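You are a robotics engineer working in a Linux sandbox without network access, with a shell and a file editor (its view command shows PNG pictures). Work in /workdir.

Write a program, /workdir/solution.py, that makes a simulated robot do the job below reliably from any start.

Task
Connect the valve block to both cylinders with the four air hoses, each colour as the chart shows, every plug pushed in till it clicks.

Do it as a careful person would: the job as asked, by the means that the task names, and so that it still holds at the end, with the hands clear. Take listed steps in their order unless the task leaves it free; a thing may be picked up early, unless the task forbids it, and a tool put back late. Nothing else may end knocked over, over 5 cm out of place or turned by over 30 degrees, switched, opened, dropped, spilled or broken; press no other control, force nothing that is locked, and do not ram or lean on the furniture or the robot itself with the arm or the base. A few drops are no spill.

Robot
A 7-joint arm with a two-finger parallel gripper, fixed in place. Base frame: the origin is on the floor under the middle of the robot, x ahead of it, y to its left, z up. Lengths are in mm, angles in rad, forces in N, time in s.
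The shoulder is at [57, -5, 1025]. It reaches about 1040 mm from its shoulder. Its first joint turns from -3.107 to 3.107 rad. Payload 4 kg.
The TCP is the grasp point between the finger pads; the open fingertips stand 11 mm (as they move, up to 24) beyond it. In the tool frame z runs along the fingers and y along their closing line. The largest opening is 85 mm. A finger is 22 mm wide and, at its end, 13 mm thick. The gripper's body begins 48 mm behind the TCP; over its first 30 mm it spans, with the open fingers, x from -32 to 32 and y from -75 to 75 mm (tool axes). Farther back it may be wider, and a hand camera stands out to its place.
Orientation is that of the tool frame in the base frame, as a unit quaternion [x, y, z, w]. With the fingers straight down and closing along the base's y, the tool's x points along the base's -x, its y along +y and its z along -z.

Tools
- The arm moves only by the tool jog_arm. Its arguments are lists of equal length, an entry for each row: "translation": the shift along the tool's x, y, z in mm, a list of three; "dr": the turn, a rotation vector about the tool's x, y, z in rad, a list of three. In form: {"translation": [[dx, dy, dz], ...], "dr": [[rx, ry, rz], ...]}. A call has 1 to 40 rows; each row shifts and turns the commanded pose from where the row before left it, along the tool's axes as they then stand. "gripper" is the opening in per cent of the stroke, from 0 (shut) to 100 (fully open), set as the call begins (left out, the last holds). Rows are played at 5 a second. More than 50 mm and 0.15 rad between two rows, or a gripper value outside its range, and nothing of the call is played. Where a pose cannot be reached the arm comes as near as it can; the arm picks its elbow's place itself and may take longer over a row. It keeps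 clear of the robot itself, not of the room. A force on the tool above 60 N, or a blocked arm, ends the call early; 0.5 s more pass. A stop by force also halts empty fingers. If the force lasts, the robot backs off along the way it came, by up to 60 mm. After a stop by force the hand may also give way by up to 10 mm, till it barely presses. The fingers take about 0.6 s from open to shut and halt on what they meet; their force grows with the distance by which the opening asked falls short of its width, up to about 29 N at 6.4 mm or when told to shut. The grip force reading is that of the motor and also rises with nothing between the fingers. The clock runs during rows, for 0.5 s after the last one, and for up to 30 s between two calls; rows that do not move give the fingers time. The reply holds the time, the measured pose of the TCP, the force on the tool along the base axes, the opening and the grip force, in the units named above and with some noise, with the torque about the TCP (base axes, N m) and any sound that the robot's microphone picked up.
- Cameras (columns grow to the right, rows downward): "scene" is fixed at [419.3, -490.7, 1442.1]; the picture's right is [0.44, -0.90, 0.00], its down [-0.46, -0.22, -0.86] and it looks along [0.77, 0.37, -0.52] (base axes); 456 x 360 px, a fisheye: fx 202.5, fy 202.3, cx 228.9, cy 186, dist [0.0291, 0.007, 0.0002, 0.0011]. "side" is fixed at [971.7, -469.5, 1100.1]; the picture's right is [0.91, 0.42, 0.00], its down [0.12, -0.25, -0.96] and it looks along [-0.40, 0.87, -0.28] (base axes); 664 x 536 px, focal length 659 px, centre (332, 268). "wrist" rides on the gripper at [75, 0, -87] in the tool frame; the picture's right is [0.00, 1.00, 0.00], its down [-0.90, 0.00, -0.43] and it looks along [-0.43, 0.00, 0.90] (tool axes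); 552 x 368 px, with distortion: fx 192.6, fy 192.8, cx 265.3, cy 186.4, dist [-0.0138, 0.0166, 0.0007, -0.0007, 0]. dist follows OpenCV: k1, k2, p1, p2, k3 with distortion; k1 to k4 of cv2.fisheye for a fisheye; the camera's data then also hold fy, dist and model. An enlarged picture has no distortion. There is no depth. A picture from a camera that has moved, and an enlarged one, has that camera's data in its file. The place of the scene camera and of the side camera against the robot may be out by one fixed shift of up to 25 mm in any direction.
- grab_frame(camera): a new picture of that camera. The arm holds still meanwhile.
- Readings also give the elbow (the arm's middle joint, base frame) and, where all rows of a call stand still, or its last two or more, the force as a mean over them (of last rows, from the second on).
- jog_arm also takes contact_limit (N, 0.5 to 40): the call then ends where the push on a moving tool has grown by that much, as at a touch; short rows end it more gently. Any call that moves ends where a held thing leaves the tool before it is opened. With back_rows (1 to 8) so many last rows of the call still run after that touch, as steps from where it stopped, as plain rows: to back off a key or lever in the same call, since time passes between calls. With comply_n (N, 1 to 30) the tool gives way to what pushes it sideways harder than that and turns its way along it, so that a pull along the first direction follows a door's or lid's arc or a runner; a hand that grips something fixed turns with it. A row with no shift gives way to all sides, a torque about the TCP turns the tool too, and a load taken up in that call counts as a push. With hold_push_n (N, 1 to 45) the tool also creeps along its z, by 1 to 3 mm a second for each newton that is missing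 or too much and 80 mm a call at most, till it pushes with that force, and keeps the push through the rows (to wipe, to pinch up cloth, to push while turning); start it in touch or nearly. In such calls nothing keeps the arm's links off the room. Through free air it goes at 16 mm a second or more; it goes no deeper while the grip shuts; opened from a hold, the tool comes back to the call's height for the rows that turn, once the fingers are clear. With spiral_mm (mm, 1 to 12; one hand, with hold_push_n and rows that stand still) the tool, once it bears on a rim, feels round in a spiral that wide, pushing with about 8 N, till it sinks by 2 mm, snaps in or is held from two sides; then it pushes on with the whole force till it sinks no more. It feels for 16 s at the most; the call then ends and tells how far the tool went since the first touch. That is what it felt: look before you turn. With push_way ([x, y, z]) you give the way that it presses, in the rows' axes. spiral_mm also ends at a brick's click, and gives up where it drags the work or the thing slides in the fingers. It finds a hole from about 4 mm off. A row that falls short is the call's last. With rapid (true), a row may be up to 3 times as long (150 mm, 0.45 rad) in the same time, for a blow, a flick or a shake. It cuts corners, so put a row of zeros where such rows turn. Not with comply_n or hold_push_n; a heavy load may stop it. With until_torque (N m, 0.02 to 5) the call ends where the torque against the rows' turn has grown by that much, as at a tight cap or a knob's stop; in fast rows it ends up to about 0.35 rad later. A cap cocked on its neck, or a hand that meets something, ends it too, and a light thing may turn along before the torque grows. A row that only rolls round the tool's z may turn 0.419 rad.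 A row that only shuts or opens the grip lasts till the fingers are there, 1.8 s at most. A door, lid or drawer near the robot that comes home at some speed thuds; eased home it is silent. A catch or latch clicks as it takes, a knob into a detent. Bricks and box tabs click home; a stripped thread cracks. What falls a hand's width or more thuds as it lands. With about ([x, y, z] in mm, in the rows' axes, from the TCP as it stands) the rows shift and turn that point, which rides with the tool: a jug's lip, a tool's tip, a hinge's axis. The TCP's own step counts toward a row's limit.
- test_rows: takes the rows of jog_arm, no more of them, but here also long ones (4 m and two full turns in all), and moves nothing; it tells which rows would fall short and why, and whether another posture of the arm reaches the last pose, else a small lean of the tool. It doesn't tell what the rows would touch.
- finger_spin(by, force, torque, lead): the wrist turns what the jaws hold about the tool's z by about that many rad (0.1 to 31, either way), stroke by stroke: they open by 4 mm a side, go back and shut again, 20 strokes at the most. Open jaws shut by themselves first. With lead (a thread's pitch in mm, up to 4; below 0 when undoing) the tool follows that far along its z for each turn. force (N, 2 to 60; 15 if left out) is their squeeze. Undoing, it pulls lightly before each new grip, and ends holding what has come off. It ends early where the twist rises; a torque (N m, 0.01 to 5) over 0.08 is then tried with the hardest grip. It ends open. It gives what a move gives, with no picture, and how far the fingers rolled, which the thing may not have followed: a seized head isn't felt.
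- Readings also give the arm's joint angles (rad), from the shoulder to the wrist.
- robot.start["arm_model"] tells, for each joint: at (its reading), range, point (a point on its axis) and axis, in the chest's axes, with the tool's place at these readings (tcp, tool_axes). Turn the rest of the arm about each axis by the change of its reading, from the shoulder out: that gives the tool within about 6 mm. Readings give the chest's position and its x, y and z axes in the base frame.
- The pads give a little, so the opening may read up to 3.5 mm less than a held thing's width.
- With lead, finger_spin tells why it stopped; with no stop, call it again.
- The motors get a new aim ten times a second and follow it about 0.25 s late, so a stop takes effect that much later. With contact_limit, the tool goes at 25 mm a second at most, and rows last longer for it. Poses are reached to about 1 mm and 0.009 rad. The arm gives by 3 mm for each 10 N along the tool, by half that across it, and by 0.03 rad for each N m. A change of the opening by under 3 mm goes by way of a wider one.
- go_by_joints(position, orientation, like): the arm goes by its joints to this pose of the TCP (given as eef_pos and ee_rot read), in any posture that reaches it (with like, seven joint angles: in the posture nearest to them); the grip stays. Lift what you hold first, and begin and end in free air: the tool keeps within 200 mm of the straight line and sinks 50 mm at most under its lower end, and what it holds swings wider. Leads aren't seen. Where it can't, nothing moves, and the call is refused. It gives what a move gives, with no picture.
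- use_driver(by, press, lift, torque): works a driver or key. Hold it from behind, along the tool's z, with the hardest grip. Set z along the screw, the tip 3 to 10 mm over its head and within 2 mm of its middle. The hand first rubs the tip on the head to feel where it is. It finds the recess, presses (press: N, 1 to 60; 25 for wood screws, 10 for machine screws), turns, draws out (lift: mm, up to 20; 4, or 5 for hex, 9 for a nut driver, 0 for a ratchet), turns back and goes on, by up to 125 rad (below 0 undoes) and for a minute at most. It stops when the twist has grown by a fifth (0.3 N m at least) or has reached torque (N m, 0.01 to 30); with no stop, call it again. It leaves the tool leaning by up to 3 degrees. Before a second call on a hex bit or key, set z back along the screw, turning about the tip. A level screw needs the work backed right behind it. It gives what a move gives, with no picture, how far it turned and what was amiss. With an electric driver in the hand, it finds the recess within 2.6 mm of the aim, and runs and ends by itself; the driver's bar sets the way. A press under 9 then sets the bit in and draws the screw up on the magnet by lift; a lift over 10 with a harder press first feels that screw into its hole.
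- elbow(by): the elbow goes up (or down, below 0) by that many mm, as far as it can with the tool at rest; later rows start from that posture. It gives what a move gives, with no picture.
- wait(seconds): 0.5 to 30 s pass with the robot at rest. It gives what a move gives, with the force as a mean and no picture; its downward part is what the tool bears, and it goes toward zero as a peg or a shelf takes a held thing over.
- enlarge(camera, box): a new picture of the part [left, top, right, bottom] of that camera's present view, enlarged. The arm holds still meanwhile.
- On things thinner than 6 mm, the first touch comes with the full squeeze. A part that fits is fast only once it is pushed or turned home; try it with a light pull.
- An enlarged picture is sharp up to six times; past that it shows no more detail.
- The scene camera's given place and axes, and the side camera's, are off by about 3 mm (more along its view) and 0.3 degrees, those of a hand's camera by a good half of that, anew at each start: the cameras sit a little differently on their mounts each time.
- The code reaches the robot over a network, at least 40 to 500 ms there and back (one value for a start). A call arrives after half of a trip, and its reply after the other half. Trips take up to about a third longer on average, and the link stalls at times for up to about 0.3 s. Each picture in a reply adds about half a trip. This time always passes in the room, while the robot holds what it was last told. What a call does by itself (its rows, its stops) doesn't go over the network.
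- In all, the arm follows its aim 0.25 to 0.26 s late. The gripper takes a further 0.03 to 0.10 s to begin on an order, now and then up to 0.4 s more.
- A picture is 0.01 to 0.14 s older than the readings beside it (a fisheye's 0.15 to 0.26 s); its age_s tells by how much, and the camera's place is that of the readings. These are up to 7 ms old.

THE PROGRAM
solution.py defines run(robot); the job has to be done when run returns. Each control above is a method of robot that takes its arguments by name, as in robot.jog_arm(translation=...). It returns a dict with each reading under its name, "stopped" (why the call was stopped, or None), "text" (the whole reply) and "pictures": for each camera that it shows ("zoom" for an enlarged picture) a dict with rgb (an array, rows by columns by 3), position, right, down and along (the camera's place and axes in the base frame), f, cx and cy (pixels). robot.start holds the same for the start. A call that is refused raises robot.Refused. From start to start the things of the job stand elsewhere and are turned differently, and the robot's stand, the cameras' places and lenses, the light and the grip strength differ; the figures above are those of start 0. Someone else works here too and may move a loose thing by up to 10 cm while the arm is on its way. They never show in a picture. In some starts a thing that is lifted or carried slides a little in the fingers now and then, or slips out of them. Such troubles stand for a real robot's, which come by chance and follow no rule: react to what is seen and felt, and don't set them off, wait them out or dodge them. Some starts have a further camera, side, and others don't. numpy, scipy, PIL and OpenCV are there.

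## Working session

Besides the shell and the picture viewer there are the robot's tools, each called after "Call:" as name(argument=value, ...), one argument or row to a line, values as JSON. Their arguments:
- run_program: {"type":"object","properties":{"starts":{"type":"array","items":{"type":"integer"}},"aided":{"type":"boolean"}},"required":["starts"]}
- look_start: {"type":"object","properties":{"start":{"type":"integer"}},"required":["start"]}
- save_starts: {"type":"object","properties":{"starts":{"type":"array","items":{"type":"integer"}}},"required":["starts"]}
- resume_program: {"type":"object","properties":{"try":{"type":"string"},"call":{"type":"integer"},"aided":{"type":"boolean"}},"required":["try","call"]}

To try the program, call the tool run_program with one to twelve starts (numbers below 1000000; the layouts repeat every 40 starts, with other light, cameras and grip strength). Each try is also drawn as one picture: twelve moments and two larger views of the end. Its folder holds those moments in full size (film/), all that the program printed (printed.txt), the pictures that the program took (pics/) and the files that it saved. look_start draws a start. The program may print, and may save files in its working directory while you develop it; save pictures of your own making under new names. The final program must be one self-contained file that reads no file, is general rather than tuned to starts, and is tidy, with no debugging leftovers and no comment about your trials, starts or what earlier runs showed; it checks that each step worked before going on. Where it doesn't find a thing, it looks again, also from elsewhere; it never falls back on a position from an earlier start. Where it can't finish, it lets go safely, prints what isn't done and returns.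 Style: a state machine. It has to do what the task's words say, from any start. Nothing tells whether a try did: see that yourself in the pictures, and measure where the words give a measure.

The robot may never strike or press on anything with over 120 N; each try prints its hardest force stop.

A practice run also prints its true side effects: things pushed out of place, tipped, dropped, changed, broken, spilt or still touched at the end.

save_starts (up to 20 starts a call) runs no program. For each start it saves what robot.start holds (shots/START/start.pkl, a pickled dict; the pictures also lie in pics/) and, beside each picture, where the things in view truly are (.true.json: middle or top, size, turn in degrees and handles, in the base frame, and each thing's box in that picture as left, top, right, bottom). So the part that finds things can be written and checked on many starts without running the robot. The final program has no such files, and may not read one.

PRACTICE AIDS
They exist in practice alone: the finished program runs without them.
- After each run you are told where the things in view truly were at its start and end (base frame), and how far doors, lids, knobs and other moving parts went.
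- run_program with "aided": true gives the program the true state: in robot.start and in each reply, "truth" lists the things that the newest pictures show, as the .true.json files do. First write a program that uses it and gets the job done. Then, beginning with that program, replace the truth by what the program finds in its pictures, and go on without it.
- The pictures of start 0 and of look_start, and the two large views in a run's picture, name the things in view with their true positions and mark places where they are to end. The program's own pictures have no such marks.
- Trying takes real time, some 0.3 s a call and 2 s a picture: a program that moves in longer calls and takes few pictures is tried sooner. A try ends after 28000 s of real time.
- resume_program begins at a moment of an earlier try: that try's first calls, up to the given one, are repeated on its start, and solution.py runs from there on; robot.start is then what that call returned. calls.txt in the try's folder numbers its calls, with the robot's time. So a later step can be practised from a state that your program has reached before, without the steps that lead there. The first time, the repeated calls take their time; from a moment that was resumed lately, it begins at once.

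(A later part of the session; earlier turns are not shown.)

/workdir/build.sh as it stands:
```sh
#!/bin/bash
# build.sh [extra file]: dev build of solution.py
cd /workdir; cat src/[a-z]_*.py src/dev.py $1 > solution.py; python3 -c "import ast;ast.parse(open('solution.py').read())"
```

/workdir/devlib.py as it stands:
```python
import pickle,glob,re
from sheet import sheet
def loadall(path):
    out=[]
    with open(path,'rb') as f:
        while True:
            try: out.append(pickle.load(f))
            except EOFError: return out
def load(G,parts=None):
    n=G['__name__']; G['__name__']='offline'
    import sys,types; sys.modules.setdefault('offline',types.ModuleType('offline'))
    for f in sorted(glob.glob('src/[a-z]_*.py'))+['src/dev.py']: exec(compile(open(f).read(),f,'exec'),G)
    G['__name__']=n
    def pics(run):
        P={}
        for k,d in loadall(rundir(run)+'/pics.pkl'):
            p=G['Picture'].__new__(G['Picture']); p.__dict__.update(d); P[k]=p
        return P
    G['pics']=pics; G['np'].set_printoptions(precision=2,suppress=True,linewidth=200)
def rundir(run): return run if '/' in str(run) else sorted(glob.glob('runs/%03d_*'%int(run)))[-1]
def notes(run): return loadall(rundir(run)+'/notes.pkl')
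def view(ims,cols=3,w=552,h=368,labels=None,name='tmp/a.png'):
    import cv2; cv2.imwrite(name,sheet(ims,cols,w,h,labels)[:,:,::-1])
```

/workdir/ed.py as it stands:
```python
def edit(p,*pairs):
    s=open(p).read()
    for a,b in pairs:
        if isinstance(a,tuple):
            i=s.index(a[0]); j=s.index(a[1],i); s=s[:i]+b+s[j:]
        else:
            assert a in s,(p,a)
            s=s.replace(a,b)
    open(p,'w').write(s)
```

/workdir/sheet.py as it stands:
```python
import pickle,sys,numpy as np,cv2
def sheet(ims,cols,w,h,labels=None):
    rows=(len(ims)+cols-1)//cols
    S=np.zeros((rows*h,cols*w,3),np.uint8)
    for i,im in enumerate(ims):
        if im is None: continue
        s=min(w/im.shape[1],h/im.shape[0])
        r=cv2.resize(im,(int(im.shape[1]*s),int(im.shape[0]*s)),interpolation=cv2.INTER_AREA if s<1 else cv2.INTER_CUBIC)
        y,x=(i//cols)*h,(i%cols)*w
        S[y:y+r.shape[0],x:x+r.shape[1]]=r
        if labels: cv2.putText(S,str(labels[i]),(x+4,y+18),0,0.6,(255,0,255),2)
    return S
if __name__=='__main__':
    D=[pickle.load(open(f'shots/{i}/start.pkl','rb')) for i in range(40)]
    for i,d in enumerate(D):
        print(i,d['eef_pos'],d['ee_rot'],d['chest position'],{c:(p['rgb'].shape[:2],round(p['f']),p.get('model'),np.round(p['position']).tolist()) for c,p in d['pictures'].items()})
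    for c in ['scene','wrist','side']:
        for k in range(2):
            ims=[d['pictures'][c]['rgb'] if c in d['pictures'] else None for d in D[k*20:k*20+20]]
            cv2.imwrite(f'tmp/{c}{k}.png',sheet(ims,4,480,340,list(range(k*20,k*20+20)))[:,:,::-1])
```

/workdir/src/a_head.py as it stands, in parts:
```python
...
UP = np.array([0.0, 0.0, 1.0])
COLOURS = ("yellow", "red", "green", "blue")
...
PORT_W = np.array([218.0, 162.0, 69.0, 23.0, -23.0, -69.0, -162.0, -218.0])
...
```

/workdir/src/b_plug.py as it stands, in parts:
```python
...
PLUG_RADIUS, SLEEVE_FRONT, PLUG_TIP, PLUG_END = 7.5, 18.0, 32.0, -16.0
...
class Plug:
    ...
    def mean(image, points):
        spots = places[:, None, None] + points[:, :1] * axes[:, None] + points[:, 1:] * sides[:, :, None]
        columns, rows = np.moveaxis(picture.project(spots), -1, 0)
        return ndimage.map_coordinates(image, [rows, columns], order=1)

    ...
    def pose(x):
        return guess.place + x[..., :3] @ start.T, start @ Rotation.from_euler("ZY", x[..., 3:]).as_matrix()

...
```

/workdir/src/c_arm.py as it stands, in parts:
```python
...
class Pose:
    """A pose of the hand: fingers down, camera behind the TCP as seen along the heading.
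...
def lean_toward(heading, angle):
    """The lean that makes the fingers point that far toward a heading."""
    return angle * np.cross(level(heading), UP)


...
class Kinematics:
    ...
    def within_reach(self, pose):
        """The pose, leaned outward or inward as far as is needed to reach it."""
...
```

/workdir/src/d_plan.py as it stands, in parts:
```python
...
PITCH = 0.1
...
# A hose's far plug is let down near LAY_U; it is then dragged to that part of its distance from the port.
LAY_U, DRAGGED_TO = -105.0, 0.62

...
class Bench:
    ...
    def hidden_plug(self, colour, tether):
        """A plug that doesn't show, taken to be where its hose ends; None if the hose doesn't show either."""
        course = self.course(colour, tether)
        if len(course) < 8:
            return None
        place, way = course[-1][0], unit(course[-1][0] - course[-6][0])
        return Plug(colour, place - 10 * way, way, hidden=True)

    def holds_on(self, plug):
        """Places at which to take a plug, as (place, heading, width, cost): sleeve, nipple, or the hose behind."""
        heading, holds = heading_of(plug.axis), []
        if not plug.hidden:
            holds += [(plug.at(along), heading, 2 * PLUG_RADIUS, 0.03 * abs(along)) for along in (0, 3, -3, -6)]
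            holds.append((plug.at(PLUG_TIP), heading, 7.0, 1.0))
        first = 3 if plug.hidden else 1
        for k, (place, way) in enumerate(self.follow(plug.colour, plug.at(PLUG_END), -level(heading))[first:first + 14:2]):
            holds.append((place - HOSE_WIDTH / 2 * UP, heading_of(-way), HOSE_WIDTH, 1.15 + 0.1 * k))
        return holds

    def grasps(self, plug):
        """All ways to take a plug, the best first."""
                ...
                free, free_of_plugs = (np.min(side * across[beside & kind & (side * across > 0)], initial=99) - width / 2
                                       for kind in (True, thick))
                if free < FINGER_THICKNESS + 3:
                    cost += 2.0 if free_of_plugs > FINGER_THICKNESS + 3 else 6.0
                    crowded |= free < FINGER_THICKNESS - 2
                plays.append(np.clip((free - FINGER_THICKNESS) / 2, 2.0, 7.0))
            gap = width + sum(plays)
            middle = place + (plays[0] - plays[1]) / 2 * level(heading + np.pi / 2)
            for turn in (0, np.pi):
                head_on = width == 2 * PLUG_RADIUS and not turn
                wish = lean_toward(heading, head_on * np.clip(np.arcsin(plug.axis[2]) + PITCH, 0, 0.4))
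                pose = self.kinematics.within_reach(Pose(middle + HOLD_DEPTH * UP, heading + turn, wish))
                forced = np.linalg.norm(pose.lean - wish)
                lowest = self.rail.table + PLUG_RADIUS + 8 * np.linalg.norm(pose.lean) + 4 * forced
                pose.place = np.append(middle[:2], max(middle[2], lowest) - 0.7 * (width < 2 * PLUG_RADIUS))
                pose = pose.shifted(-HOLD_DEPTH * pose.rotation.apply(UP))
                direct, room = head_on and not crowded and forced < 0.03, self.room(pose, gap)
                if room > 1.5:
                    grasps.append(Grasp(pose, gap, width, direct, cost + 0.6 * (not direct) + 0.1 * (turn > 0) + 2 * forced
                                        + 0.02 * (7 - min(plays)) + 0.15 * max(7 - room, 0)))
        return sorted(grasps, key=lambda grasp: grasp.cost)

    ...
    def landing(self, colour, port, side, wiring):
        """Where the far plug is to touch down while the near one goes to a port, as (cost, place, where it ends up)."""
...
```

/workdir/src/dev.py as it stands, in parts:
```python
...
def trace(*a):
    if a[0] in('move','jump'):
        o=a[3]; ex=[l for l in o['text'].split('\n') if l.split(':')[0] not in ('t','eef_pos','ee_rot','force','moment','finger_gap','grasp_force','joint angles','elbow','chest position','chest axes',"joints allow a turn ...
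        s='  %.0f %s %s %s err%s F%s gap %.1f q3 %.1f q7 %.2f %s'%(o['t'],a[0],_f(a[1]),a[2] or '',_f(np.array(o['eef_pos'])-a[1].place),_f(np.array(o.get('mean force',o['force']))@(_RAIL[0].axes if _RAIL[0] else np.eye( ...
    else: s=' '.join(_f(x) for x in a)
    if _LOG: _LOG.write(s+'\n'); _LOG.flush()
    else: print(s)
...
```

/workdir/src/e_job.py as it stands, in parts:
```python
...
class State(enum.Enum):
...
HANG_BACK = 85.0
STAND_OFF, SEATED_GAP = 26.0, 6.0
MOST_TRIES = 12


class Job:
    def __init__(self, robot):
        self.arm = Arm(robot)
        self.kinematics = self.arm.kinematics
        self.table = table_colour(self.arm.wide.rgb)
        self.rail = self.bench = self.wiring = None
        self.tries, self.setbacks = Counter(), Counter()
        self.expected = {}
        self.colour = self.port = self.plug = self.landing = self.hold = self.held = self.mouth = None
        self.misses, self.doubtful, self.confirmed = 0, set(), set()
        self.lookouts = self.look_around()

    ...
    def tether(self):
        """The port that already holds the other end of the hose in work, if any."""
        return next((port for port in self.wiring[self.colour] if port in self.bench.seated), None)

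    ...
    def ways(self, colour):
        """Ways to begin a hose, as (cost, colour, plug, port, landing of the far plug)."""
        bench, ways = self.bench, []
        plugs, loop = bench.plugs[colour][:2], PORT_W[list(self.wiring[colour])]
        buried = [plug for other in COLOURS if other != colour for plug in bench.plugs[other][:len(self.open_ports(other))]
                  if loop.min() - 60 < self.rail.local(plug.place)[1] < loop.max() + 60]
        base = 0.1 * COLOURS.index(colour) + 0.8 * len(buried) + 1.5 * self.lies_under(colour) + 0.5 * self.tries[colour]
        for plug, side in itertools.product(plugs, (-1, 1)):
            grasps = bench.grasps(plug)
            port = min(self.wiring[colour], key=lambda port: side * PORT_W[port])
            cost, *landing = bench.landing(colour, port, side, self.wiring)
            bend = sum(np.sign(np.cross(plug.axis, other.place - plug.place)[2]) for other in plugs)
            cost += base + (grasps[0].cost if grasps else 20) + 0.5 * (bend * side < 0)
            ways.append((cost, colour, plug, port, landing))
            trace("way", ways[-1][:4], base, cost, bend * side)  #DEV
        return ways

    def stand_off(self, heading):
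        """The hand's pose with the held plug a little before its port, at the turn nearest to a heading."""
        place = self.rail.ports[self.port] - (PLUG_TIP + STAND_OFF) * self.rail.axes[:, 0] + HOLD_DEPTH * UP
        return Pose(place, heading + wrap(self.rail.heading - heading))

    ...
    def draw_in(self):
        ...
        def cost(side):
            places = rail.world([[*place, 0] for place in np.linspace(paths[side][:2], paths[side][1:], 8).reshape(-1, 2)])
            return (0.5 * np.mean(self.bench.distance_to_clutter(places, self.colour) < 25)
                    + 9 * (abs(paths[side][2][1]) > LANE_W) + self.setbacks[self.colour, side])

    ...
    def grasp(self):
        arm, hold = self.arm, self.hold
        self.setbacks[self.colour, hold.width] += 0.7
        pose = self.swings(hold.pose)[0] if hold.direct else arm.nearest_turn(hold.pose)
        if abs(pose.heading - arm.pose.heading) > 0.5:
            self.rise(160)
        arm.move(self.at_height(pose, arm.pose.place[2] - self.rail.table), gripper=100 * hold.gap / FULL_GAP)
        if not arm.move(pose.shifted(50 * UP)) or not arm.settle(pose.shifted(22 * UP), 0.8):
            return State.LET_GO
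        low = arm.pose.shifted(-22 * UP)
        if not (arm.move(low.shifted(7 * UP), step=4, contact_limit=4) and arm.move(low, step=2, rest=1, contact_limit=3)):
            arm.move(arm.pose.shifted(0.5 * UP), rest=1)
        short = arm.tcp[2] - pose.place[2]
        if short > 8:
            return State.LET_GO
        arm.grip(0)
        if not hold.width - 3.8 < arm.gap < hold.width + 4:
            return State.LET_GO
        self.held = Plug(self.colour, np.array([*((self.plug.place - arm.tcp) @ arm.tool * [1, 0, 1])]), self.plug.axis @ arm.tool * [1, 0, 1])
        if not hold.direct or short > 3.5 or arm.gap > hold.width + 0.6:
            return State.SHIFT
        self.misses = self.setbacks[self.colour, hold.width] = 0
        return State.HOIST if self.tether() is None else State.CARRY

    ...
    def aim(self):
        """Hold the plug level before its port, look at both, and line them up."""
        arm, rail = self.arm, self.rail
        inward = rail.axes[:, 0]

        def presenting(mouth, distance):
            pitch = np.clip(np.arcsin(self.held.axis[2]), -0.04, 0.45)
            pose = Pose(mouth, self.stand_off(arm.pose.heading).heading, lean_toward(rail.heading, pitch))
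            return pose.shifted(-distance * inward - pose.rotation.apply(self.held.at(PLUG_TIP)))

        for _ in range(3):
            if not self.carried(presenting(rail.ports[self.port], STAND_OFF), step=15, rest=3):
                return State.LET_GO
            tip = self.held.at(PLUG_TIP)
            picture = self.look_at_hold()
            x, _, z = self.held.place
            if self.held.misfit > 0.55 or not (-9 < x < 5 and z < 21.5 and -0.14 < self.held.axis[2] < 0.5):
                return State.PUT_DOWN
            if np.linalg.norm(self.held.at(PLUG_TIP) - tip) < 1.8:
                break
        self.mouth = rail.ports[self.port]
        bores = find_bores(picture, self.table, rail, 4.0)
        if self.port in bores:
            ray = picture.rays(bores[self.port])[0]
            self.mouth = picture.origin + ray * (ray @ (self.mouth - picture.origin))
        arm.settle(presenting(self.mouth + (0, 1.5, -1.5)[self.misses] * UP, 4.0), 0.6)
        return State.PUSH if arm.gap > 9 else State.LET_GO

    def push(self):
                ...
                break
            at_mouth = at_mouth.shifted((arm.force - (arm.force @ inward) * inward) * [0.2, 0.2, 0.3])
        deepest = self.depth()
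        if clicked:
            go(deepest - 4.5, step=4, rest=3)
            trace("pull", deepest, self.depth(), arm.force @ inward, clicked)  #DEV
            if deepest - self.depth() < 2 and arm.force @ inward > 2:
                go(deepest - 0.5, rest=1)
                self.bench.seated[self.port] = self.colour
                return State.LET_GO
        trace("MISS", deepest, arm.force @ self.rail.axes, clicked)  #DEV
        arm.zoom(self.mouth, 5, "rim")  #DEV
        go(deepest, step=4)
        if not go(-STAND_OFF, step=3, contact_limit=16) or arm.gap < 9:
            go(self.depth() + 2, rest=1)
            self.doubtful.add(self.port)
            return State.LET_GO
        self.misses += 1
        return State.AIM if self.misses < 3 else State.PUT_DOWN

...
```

```bash
cd /workdir && python3 - <<'E'
from devlib import *; load(globals())
a=pics('runs/023_start28'); ks=[k for k in a if re.search('over|plug',k)]
ks=ks[2:12]+[k for k in ks if 33<int(k[:3])<60][:14]
view([a[k].rgb for k in ks],6,300,200,ks)
E
```

```text
(no output)
```

View /workdir/tmp/a.png

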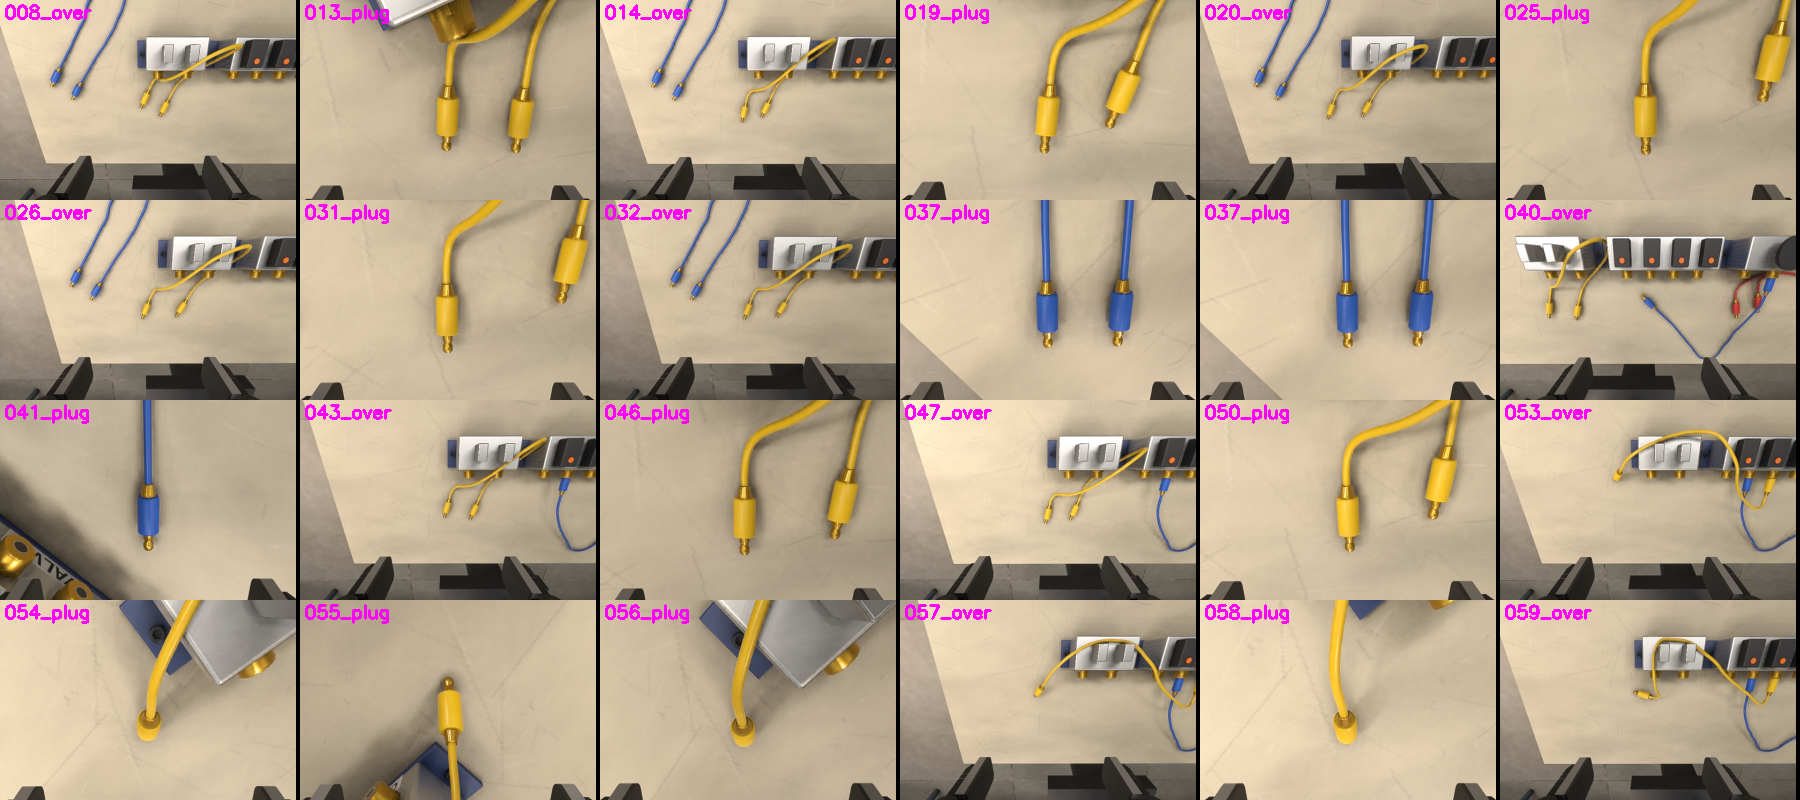

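```bash
cd /workdir && cat pst.py; python3 pst.py 023 | tail -30; grep -B22 -A8 "^MISS 19" runs/023_start25/log.txt | cut -c1-200
```

```text
import sys,re,glob,numpy as np
R=[]
V=lambda k,x:[float(v) for v in re.search(k+r'\[(.*?)\]',x).group(1).split()]
for r in [d for a in sys.argv[1:] for d in sorted(glob.glob('runs/'+a+'*'))]:
    L=open(r+'/log.txt').read().split('\n')
    for i,l in enumerate(L):
        if l.startswith('== PUSH') and L[i+2].startswith('depth'):
            hl=[x for x in L[max(0,i-12):i] if x.startswith('held')]
            if not hl or any(x.startswith('MISS') for x in L[max(0,i-16):i]): continue
            held=V('held ',hl[-1]); pitch=float(hl[-1].split('[')[2].split()[2].rstrip(']'))
            e0=V('err',L[i-1]); e1=V('err',L[i+1]); F1=V('F',L[i+1]); d=float(L[i+2].split()[1])
            sn=[x for x in L[i+1:i+12] if 'snap' in x]
            F2=V('F',sn[0]) if sn else [np.nan]*3; e2=V('err',sn[0]) if sn else [np.nan]*3
            R.append(['yrgb'.index(l.split()[2][0]),int(l.split()[3]),*held,pitch,d,*F1,e1[2]-e0[2],*F2,e2[2]-e0[2]])
R=np.array(R); np.set_printoptions(precision=1,suppress=True,linewidth=200)
N='col port x y z pitch d Fu1 Fw1 Fz1 dz1 Fu2 Fw2 Fz2 dz2'; print(len(R),N)
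print(np.nanmean(R,0)); print(np.nanstd(R,0))
for p in range(8): print(np.nanmean(R[R[:,1]==p],0),(R[R[:,1]==p][:,6]<3).sum())
ok=R[:,6]>3
A=np.column_stack([np.ones(ok.sum()),R[ok,2],R[ok,4]-17,R[ok,5],R[ok,10]]); c=np.linalg.lstsq(A,R[ok,9],rcond=None)[0]; print('Fz1 ~ 1,x,z,pitch,dz',c.round(2).tolist(),np.std(R[ok,9]-A@c))
print(R[~ok][:,:7])
94 col port x y z pitch d Fu1 Fw1 Fz1 dz1 Fu2 Fw2 Fz2 dz2
[  1.5   3.6   0.6   0.4  17.1   9.1   7.   -3.8  -0.2   1.5   0.2 -10.9  -0.3   1.9  -1.1]
[1.1 2.3 1.5 1.  1.3 3.3 1.5 1.3 1.  1.4 0.6 2.3 1.1 1.  0.7]
[  0.    0.    0.6   0.5  17.4   5.    7.4  -3.4  -0.3   0.6   0.1 -12.2  -1.4   2.2  -0.9] 0
[  1.    1.    0.1   0.4  17.7   8.7   7.8  -3.8  -1.1   1.4  -0.1 -11.   -1.1   1.6  -1.2] 0
[  1.    2.    0.4   0.4  18.    8.6   7.4  -3.5  -0.1   1.6  -0.2 -10.4  -0.3   1.4  -1.4] 0
[  3.    3.    0.8   0.4  17.1   8.6   6.5  -3.8  -0.    1.3   0.4 -10.3  -0.2   1.3  -0.8] 1
[  0.    4.    0.1   0.3  17.9   6.7   7.   -3.6  -0.1   1.3   0.1 -11.2  -0.3   1.8  -1.3] 0
[  2.    5.    1.    0.4  16.7  12.6   7.2  -4.2  -0.3   1.9   0.3 -10.5  -0.3   2.4  -1.1] 0
[  2.    6.    0.8   0.4  16.9  10.4   6.2  -3.9   0.1   1.7   0.2 -11.    0.3   2.2  -0.9] 2
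[  3.    7.    1.1   0.3  15.7  11.5   6.4  -3.8   0.4   2.2   0.4 -10.8   0.6   2.2  -1.4] 1
Fz1 ~ 1,x,z,pitch,dz [0.54, 0.02, -0.3, 0.11, 0.59] 1.1554481028866572
[[ 2.   6.   1.8  0.3 15.4 13.1  0.2]
 [ 3.   7.   0.8 -0.3 17.3 11.7  0.1]
 [ 2.   6.   2.9 -0.3 14.6 11.8  1. ]
 [ 3.   3.  -0.8 -0.5 16.8 12.2  0.2]]
  693 move P([-93.0 -230.7 33.0] -50 l0.07) {'contact_limit': 4} err[-0.5 0.2 1.1] F[0.3 0.3 -0.5] gap 29.6 q3 -0.3 q7 2.00 
  694 move P([-93.0 -230.7 26.0] -50 l0.07) {'contact_limit': 3} err[-0.8 -0.6 1.0] F[0.3 0.6 -0.1] gap 29.6 q3 -0.3 q7 1.99 
  696 move P([-93.0 -230.7 26.0] -50 l0.07) {'gripper': 0.0} err[-0.8 -0.6 1.0] F[-0.0 0.1 0.0] gap 14.9 q3 -0.3 q7 1.99 
== CARRY blue 7
  702 move P([-73.0 -218.0 100.0] -0 l0.00) {'contact_limit': 7} err[-0.3 -0.1 1.0] F[0.4 -0.3 -0.4] gap 14.9 q3 -0.7 q7 2.85 
== AIM blue 7
  703 move P([-61.1 -218.0 59.9] -0 l0.10)  err[-0.5 -0.4 1.3] F[-0.1 0.1 -0.8] gap 14.9 q3 -0.6 q7 2.75 
pic 051_held
held [0.5 -0.3 16.5] [-99.2 -0.6 12.4] 0.29
  706 move P([-59.5 -217.5 57.0] -0 l0.12)  err[-1.2 -0.5 1.3] F[0.1 0.1 -0.2] gap 14.9 q3 -0.6 q7 2.73 
pic 052_held
held [0.7 -0.0 15.8] [-99.1 -0.6 13.5] 0.29
bore 7 0.89 0.19 0.04
  708 move P([-37.4 -217.6 56.3] -0 l0.14)  err[-1.1 -0.9 1.1] F[0.3 -0.2 -0.2] gap 14.9 q3 -0.6 q7 2.74 
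  709 move P([-36.0 -217.7 55.1] -0 l0.14)  err[-1.2 -0.9 1.4] F[0.5 -0.2 -0.4] gap 14.9 q3 -0.6 q7 2.73 
== PUSH blue 7
  711 move P([-22.9 -217.7 55.1] -0 l0.14) {'contact_limit': 10} err[-2.4 -2.7 2.4] F[0.7 -0.1 0.3] gap 14.9 q3 -0.6 q7 2.75 stopped in row 7: the force on the tool changed by as much as was asked; th
depth 6.73
  713 move P([-17.9 -217.7 55.2] -0 l0.14) {'contact_limit': 20} err[-5.4 -5.4 0.5] F[-14.4 0.0 7.7] gap 14.9 q3 -0.6 q7 2.74 
  714 move P([-12.9 -217.7 57.5] -0 l0.14) {'contact_limit': 20} err[-8.4 -8.5 -2.2] F[-20.0 0.2 5.6] gap 14.9 q3 -0.6 q7 2.75 
  717 move P([-8.9 -217.7 59.2] -0 l0.14) {'contact_limit': 20} err[-3.5 -3.8 -3.9] F[-24.0 0.9 -0.0] gap 14.9 q3 -0.6 q7 2.76 
  718 move P([-4.9 -217.5 59.2] -0 l0.14) {'contact_limit': 20} err[-6.1 -6.7 -3.8] F[-29.1 1.6 0.8] gap 14.9 q3 -0.6 q7 2.77 
MISS 19.00 [-29.1 1.6 0.8] False
pic 053_rim
  719 move P([-12.9 -217.5 59.2] -0 l0.14)  err[-0.5 -1.1 -3.9] F[-18.2 -0.1 -3.5] gap 14.9 q3 -0.6 q7 2.76 
  723 move P([-57.9 -217.5 59.2] -0 l0.14) {'contact_limit': 16} err[9.3 8.2 1.5] F[0.5 -0.4 0.0] gap 14.9 q3 -0.6 q7 2.71 
== AIM blue 7
  724 move P([-59.4 -217.8 56.3] 0 l0.14)  err[-0.3 -0.3 -0.3] F[-0.1 -0.1 -0.5] gap 14.9 q3 -0.6 q7 2.71 
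pic 054_held
held [9.3 0.2 14.0] [-97.3 -0.8 22.9] 0.27
== PUT_DOWN blue 7
```

```bash
cd /workdir && python3 - <<'E'
import glob,re,numpy as np
V=lambda k,x:[float(v) for v in re.search(k+r'\[(.*?)\]',x).group(1).split()]
R=[]
for r in sorted(glob.glob('runs/01[345]_*')+glob.glob('runs/02[0-9]_*')):
    L=open(r+'/log.txt').read().split('\n')
    for i,l in enumerate(L):
        if l.startswith('== PUSH') and L[i+2].startswith('depth'):
            hl=[x for x in L[max(0,i-12):i] if x.startswith('held')]
            if not hl: continue
            retry=any(x.startswith('MISS') for x in L[max(0,i-16):i])
            if retry or float(L[i+2].split()[1])<3: print(r[5:],l[8:],'RETRY' if retry else 'miss',hl[-1],L[i+2],V('F',L[i+1]))
            else: R.append(['yrgb'.index(l.split()[2][0]),*V('held ',hl[-1]),float(hl[-1].split('[')[2].split()[2].rstrip(']')),*V('F',L[i+1]),float(L[i+2].split()[1]),int(r[5:8])])
R=np.array(R); np.set_printoptions(precision=2,suppress=True,linewidth=200)
for c in range(4):
  for new in (0,1):
    m=(R[:,0]==c)&((R[:,-1]>19)==new); print(c,new,m.sum(),R[m,1:-1].mean(0),R[m,7].std())
E
```

```text
014_start13 yellow 0 miss held [-0.8 -0.5 15.9] [-100.0 0.4 -2.8] 0.16 depth 2.31 [-1.4, -0.0, 0.5]
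014_start13 yellow 0 RETRY held [-0.7 -0.8 16.8] [-99.9 0.1 -4.5] 0.16 depth 5.69 [-5.2, -1.9, -1.6]
014_start20 blue 7 miss held [1.3 0.5 16.1] [-100.0 -0.3 0.6] 0.26 depth 2.37 [-9.7, 1.2, 5.2]
014_start20 blue 7 RETRY held [1.1 0.7 15.8] [-100.0 0.6 -2.2] 0.25 depth 7.30 [-3.3, -0.6, 0.8]
015_start0 blue 7 miss held [0.8 -1.2 15.4] [-99.8 -0.2 6.5] 0.27 depth 1.08 [0.5, 1.6, 1.3]
015_start0 blue 7 RETRY held [0.6 -1.7 15.7] [-100.0 0.4 2.0] 0.27 depth 6.64 [-5.2, 3.2, 1.8]
015_start12 green 6 miss held [-0.1 0.2 16.1] [-100.0 -0.9 -2.5] 0.18 depth 2.90 [-0.8, 0.6, 1.5]
015_start12 green 6 RETRY held [-0.5 0.3 16.6] [-99.9 -0.3 -4.4] 0.16 depth 7.41 [-3.3, 0.1, -1.1]
015_start18 blue 7 miss held [0.9 0.0 14.5] [-99.9 -0.4 3.9] 0.26 depth 2.18 [-1.3, -0.4, 1.6]
015_start18 blue 7 RETRY held [0.2 -0.1 15.1] [-100.0 -0.6 2.0] 0.24 depth 5.78 [-4.5, -0.1, -2.0]
015_start7 blue 7 miss held [-3.7 -0.7 14.6] [-100.0 -0.2 0.9] 0.26 depth 1.58 [-0.6, 0.4, -0.7]
015_start7 blue 7 RETRY held [-3.6 -0.5 14.5] [-99.9 -0.2 -3.7] 0.24 depth 6.42 [-4.1, 2.3, 1.3]
021_start28 yellow 4 miss held [1.3 -1.0 17.9] [-99.7 -0.9 7.4] 0.21 depth 1.80 [-0.5, -0.1, 0.8]
021_start28 yellow 4 RETRY held [0.7 -1.2 18.0] [-99.7 -0.6 8.1] 0.19 depth 7.75 [-4.0, -0.0, -0.7]
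023_start26 green 6 miss held [1.8 0.3 15.4] [-99.1 -0.1 13.1] 0.19 depth 0.19 [-1.5, 0.1, 1.7]
023_start26 green 6 RETRY held [1.6 0.7 15.6] [-99.2 -0.2 12.2] 0.20 depth 6.42 [-4.4, -1.0, 1.3]
023_start5 blue 7 miss held [0.8 -0.3 17.3] [-99.3 -0.4 11.7] 0.29 depth 0.10 [-0.8, -0.3, -0.2]
023_start5 blue 7 RETRY held [0.6 -0.3 17.9] [-99.7 -0.5 7.9] 0.30 depth 6.23 [-4.3, 1.2, -0.1]
023_start8 green 6 miss held [2.9 -0.3 14.6] [-99.3 -0.3 11.8] 0.20 depth 0.99 [-0.7, 0.4, 1.5]
023_start8 green 6 RETRY held [2.4 0.1 15.8] [-99.7 0.2 7.3] 0.20 depth 6.93 [-3.7, -0.9, -1.9]
023_start8 blue 3 miss held [-0.8 -0.5 16.8] [-99.3 0.8 12.2] 0.31 depth 0.16 [-0.3, 0.0, 0.8]
023_start8 blue 3 RETRY held [-0.9 -0.6 17.5] [-99.3 0.3 11.4] 0.32 depth 6.48 [-5.4, -0.0, 1.9]
0 0 40 [-0.45 -0.14 17.44 -2.79 -3.78 -0.22 -0.28  6.8 ] 1.2945172845505
0 1 22 [ 0.35  0.36 17.65  5.9  -3.55 -0.21  0.99  7.17] 1.1618594387325436
1 0 39 [-0.53 -0.14 17.77 -1.52 -3.62 -0.03 -0.33  7.23] 1.798106974473496
1 1 25 [ 0.22  0.36 17.84  9.25 -3.64 -0.58  1.44  7.51] 1.3047605144240073
2 0 39 [-0.2  -0.23 17.26 -2.12 -3.41  0.09  0.61  7.11] 1.1832993022303262
2 1 21 [ 0.74  0.43 16.95 11.44 -4.33 -0.11  1.81  7.25] 1.578512172988257
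3 0 37 [ 0.13 -0.24 16.29  0.74 -3.77  0.25  0.84  6.96] 1.5837791716564151
3 1 23 [ 1.    0.42 16.27  9.93 -4.07  0.21  1.9   7.04] 1.4997038144883563
```

```bash
cd /workdir && python3 - <<'E'
from ed import edit
edit('src/d_plan.py',
('DRAGGED_TO = -105.0, 0.62','DRAGGED_TO = -105.0, 0.6'),
(('            for turn in (0, np.pi):\n                head_on','                pose = self.kinematics.within_reach(Pose(middle + HOLD'),
'''            for turn, pitch, extra in ((0, PITCH, 0), (0, -0.04, 0.15), (np.pi, 0, 0.1)):
                head_on = width == 2 * PLUG_RADIUS and not turn
                wish = lean_toward(heading, head_on * np.clip(np.arcsin(plug.axis[2]) + pitch, 0, 0.4))
'''),
('''cost + 0.6 * (not direct) + 0.1 * (turn > 0) + 2 * forced''','''cost + extra + 0.6 * (not direct) + 2 * forced'''),
('[first:first + 14:2]','[first:first + 22:2]'),
)
edit('src/e_job.py',
('(0, 1.5, -1.5)[self.misses] * UP','AIM_ABOVE[self.misses] * UP'),
('''STAND_OFF, SEATED_GAP = 26.0, 6.0
''','''STAND_OFF, SEATED_GAP = 26.0, 6.0
# A held plug sags, so it is aimed above the bore; after each miss by the next of these.
AIM_ABOVE = (0.6, 2.0, -1.0)
'''),
('self.misses < 3 else','self.misses < len(AIM_ABOVE) else'),
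('''        grasps = bench.grasps(plug)
        if not grasps:
            return State.CHOOSE
        self.plug, self.hold = plug, min(grasps, key=lambda grasp: grasp.cost + self.setbacks[self.colour, grasp.width])
''','''        end = None if plug.hidden else bench.hidden_plug(self.colour, self.tether())
        options = [(grasp.cost + 3 * (other is end) + self.setback(grasp), other, grasp)
                   for other in filter(None, (plug, end)) for grasp in bench.grasps(other)]
        if not options:
            return State.CHOOSE
        _, self.plug, self.hold = min(options, key=lambda option: option[0])
'''),
('''    def stand_off(self, heading):''','''    def setback(self, grasp):
        """What speaks against a grasp after like ones have come to nothing."""
        return sum(0.5 * (other.width == grasp.width) + (np.linalg.norm(other.pose.place - grasp.pose.place) < 12)
                   for other in self.vain[self.colour])

    def stand_off(self, heading):'''),
('''        self.tries, self.setbacks = Counter(), Counter()
        self.expected = {}
''','''        self.tries, self.sweeps = Counter(), Counter()
        self.expected, self.vain = {}, {colour: [] for colour in COLOURS}
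'''),
('self.setbacks[self.colour, side]','self.sweeps[self.colour, side]'),
('''        self.setbacks[self.colour, hold.width] += 0.7
''','''        self.vain[self.colour].append(hold)
'''),
('''        self.misses = self.setbacks[self.colour, hold.width] = 0
''','''        self.misses, self.vain[self.colour] = 0, []
'''),
)
E
grep -n "setbacks" src/*.py; ./build.sh
```

```text
(no output)
```

```bash
cd /workdir && python3 - <<'E'
from ed import edit
edit('src/e_job.py',
('''                   for other in self.vain[self.colour])
''','''                   for other in self.vain[self.colour] if other.direct == grasp.direct)
'''),
('''        self.misses, self.vain[self.colour] = 0, []
''','''        self.misses = 0
'''),
('''                self.bench.seated[self.port] = self.colour
''','''                self.bench.seated[self.port], self.vain[self.colour] = self.colour, []
'''),
(('        for plug, side in itertools.product(plugs, (-1, 1)):','        return ways'),
'''        for plug in plugs:
            taking = min((grasp.cost for grasp in bench.grasps(plug)), default=20)
            bend = sum(np.sign(np.cross(plug.axis, other.place - plug.place)[2]) for other in plugs)
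            for side in (-1, 1):
                port = min(self.wiring[colour], key=lambda port: side * PORT_W[port])
                laying, *landing = bench.landing(colour, port, side, self.wiring)
                ways.append((base + taking + laying + 0.5 * (bend * side < 0), colour, plug, port, landing))
                trace("way", ways[-1][:4], base, laying, bend * side)  #DEV
'''))
E
./build.sh
```

```text
(no output)
```

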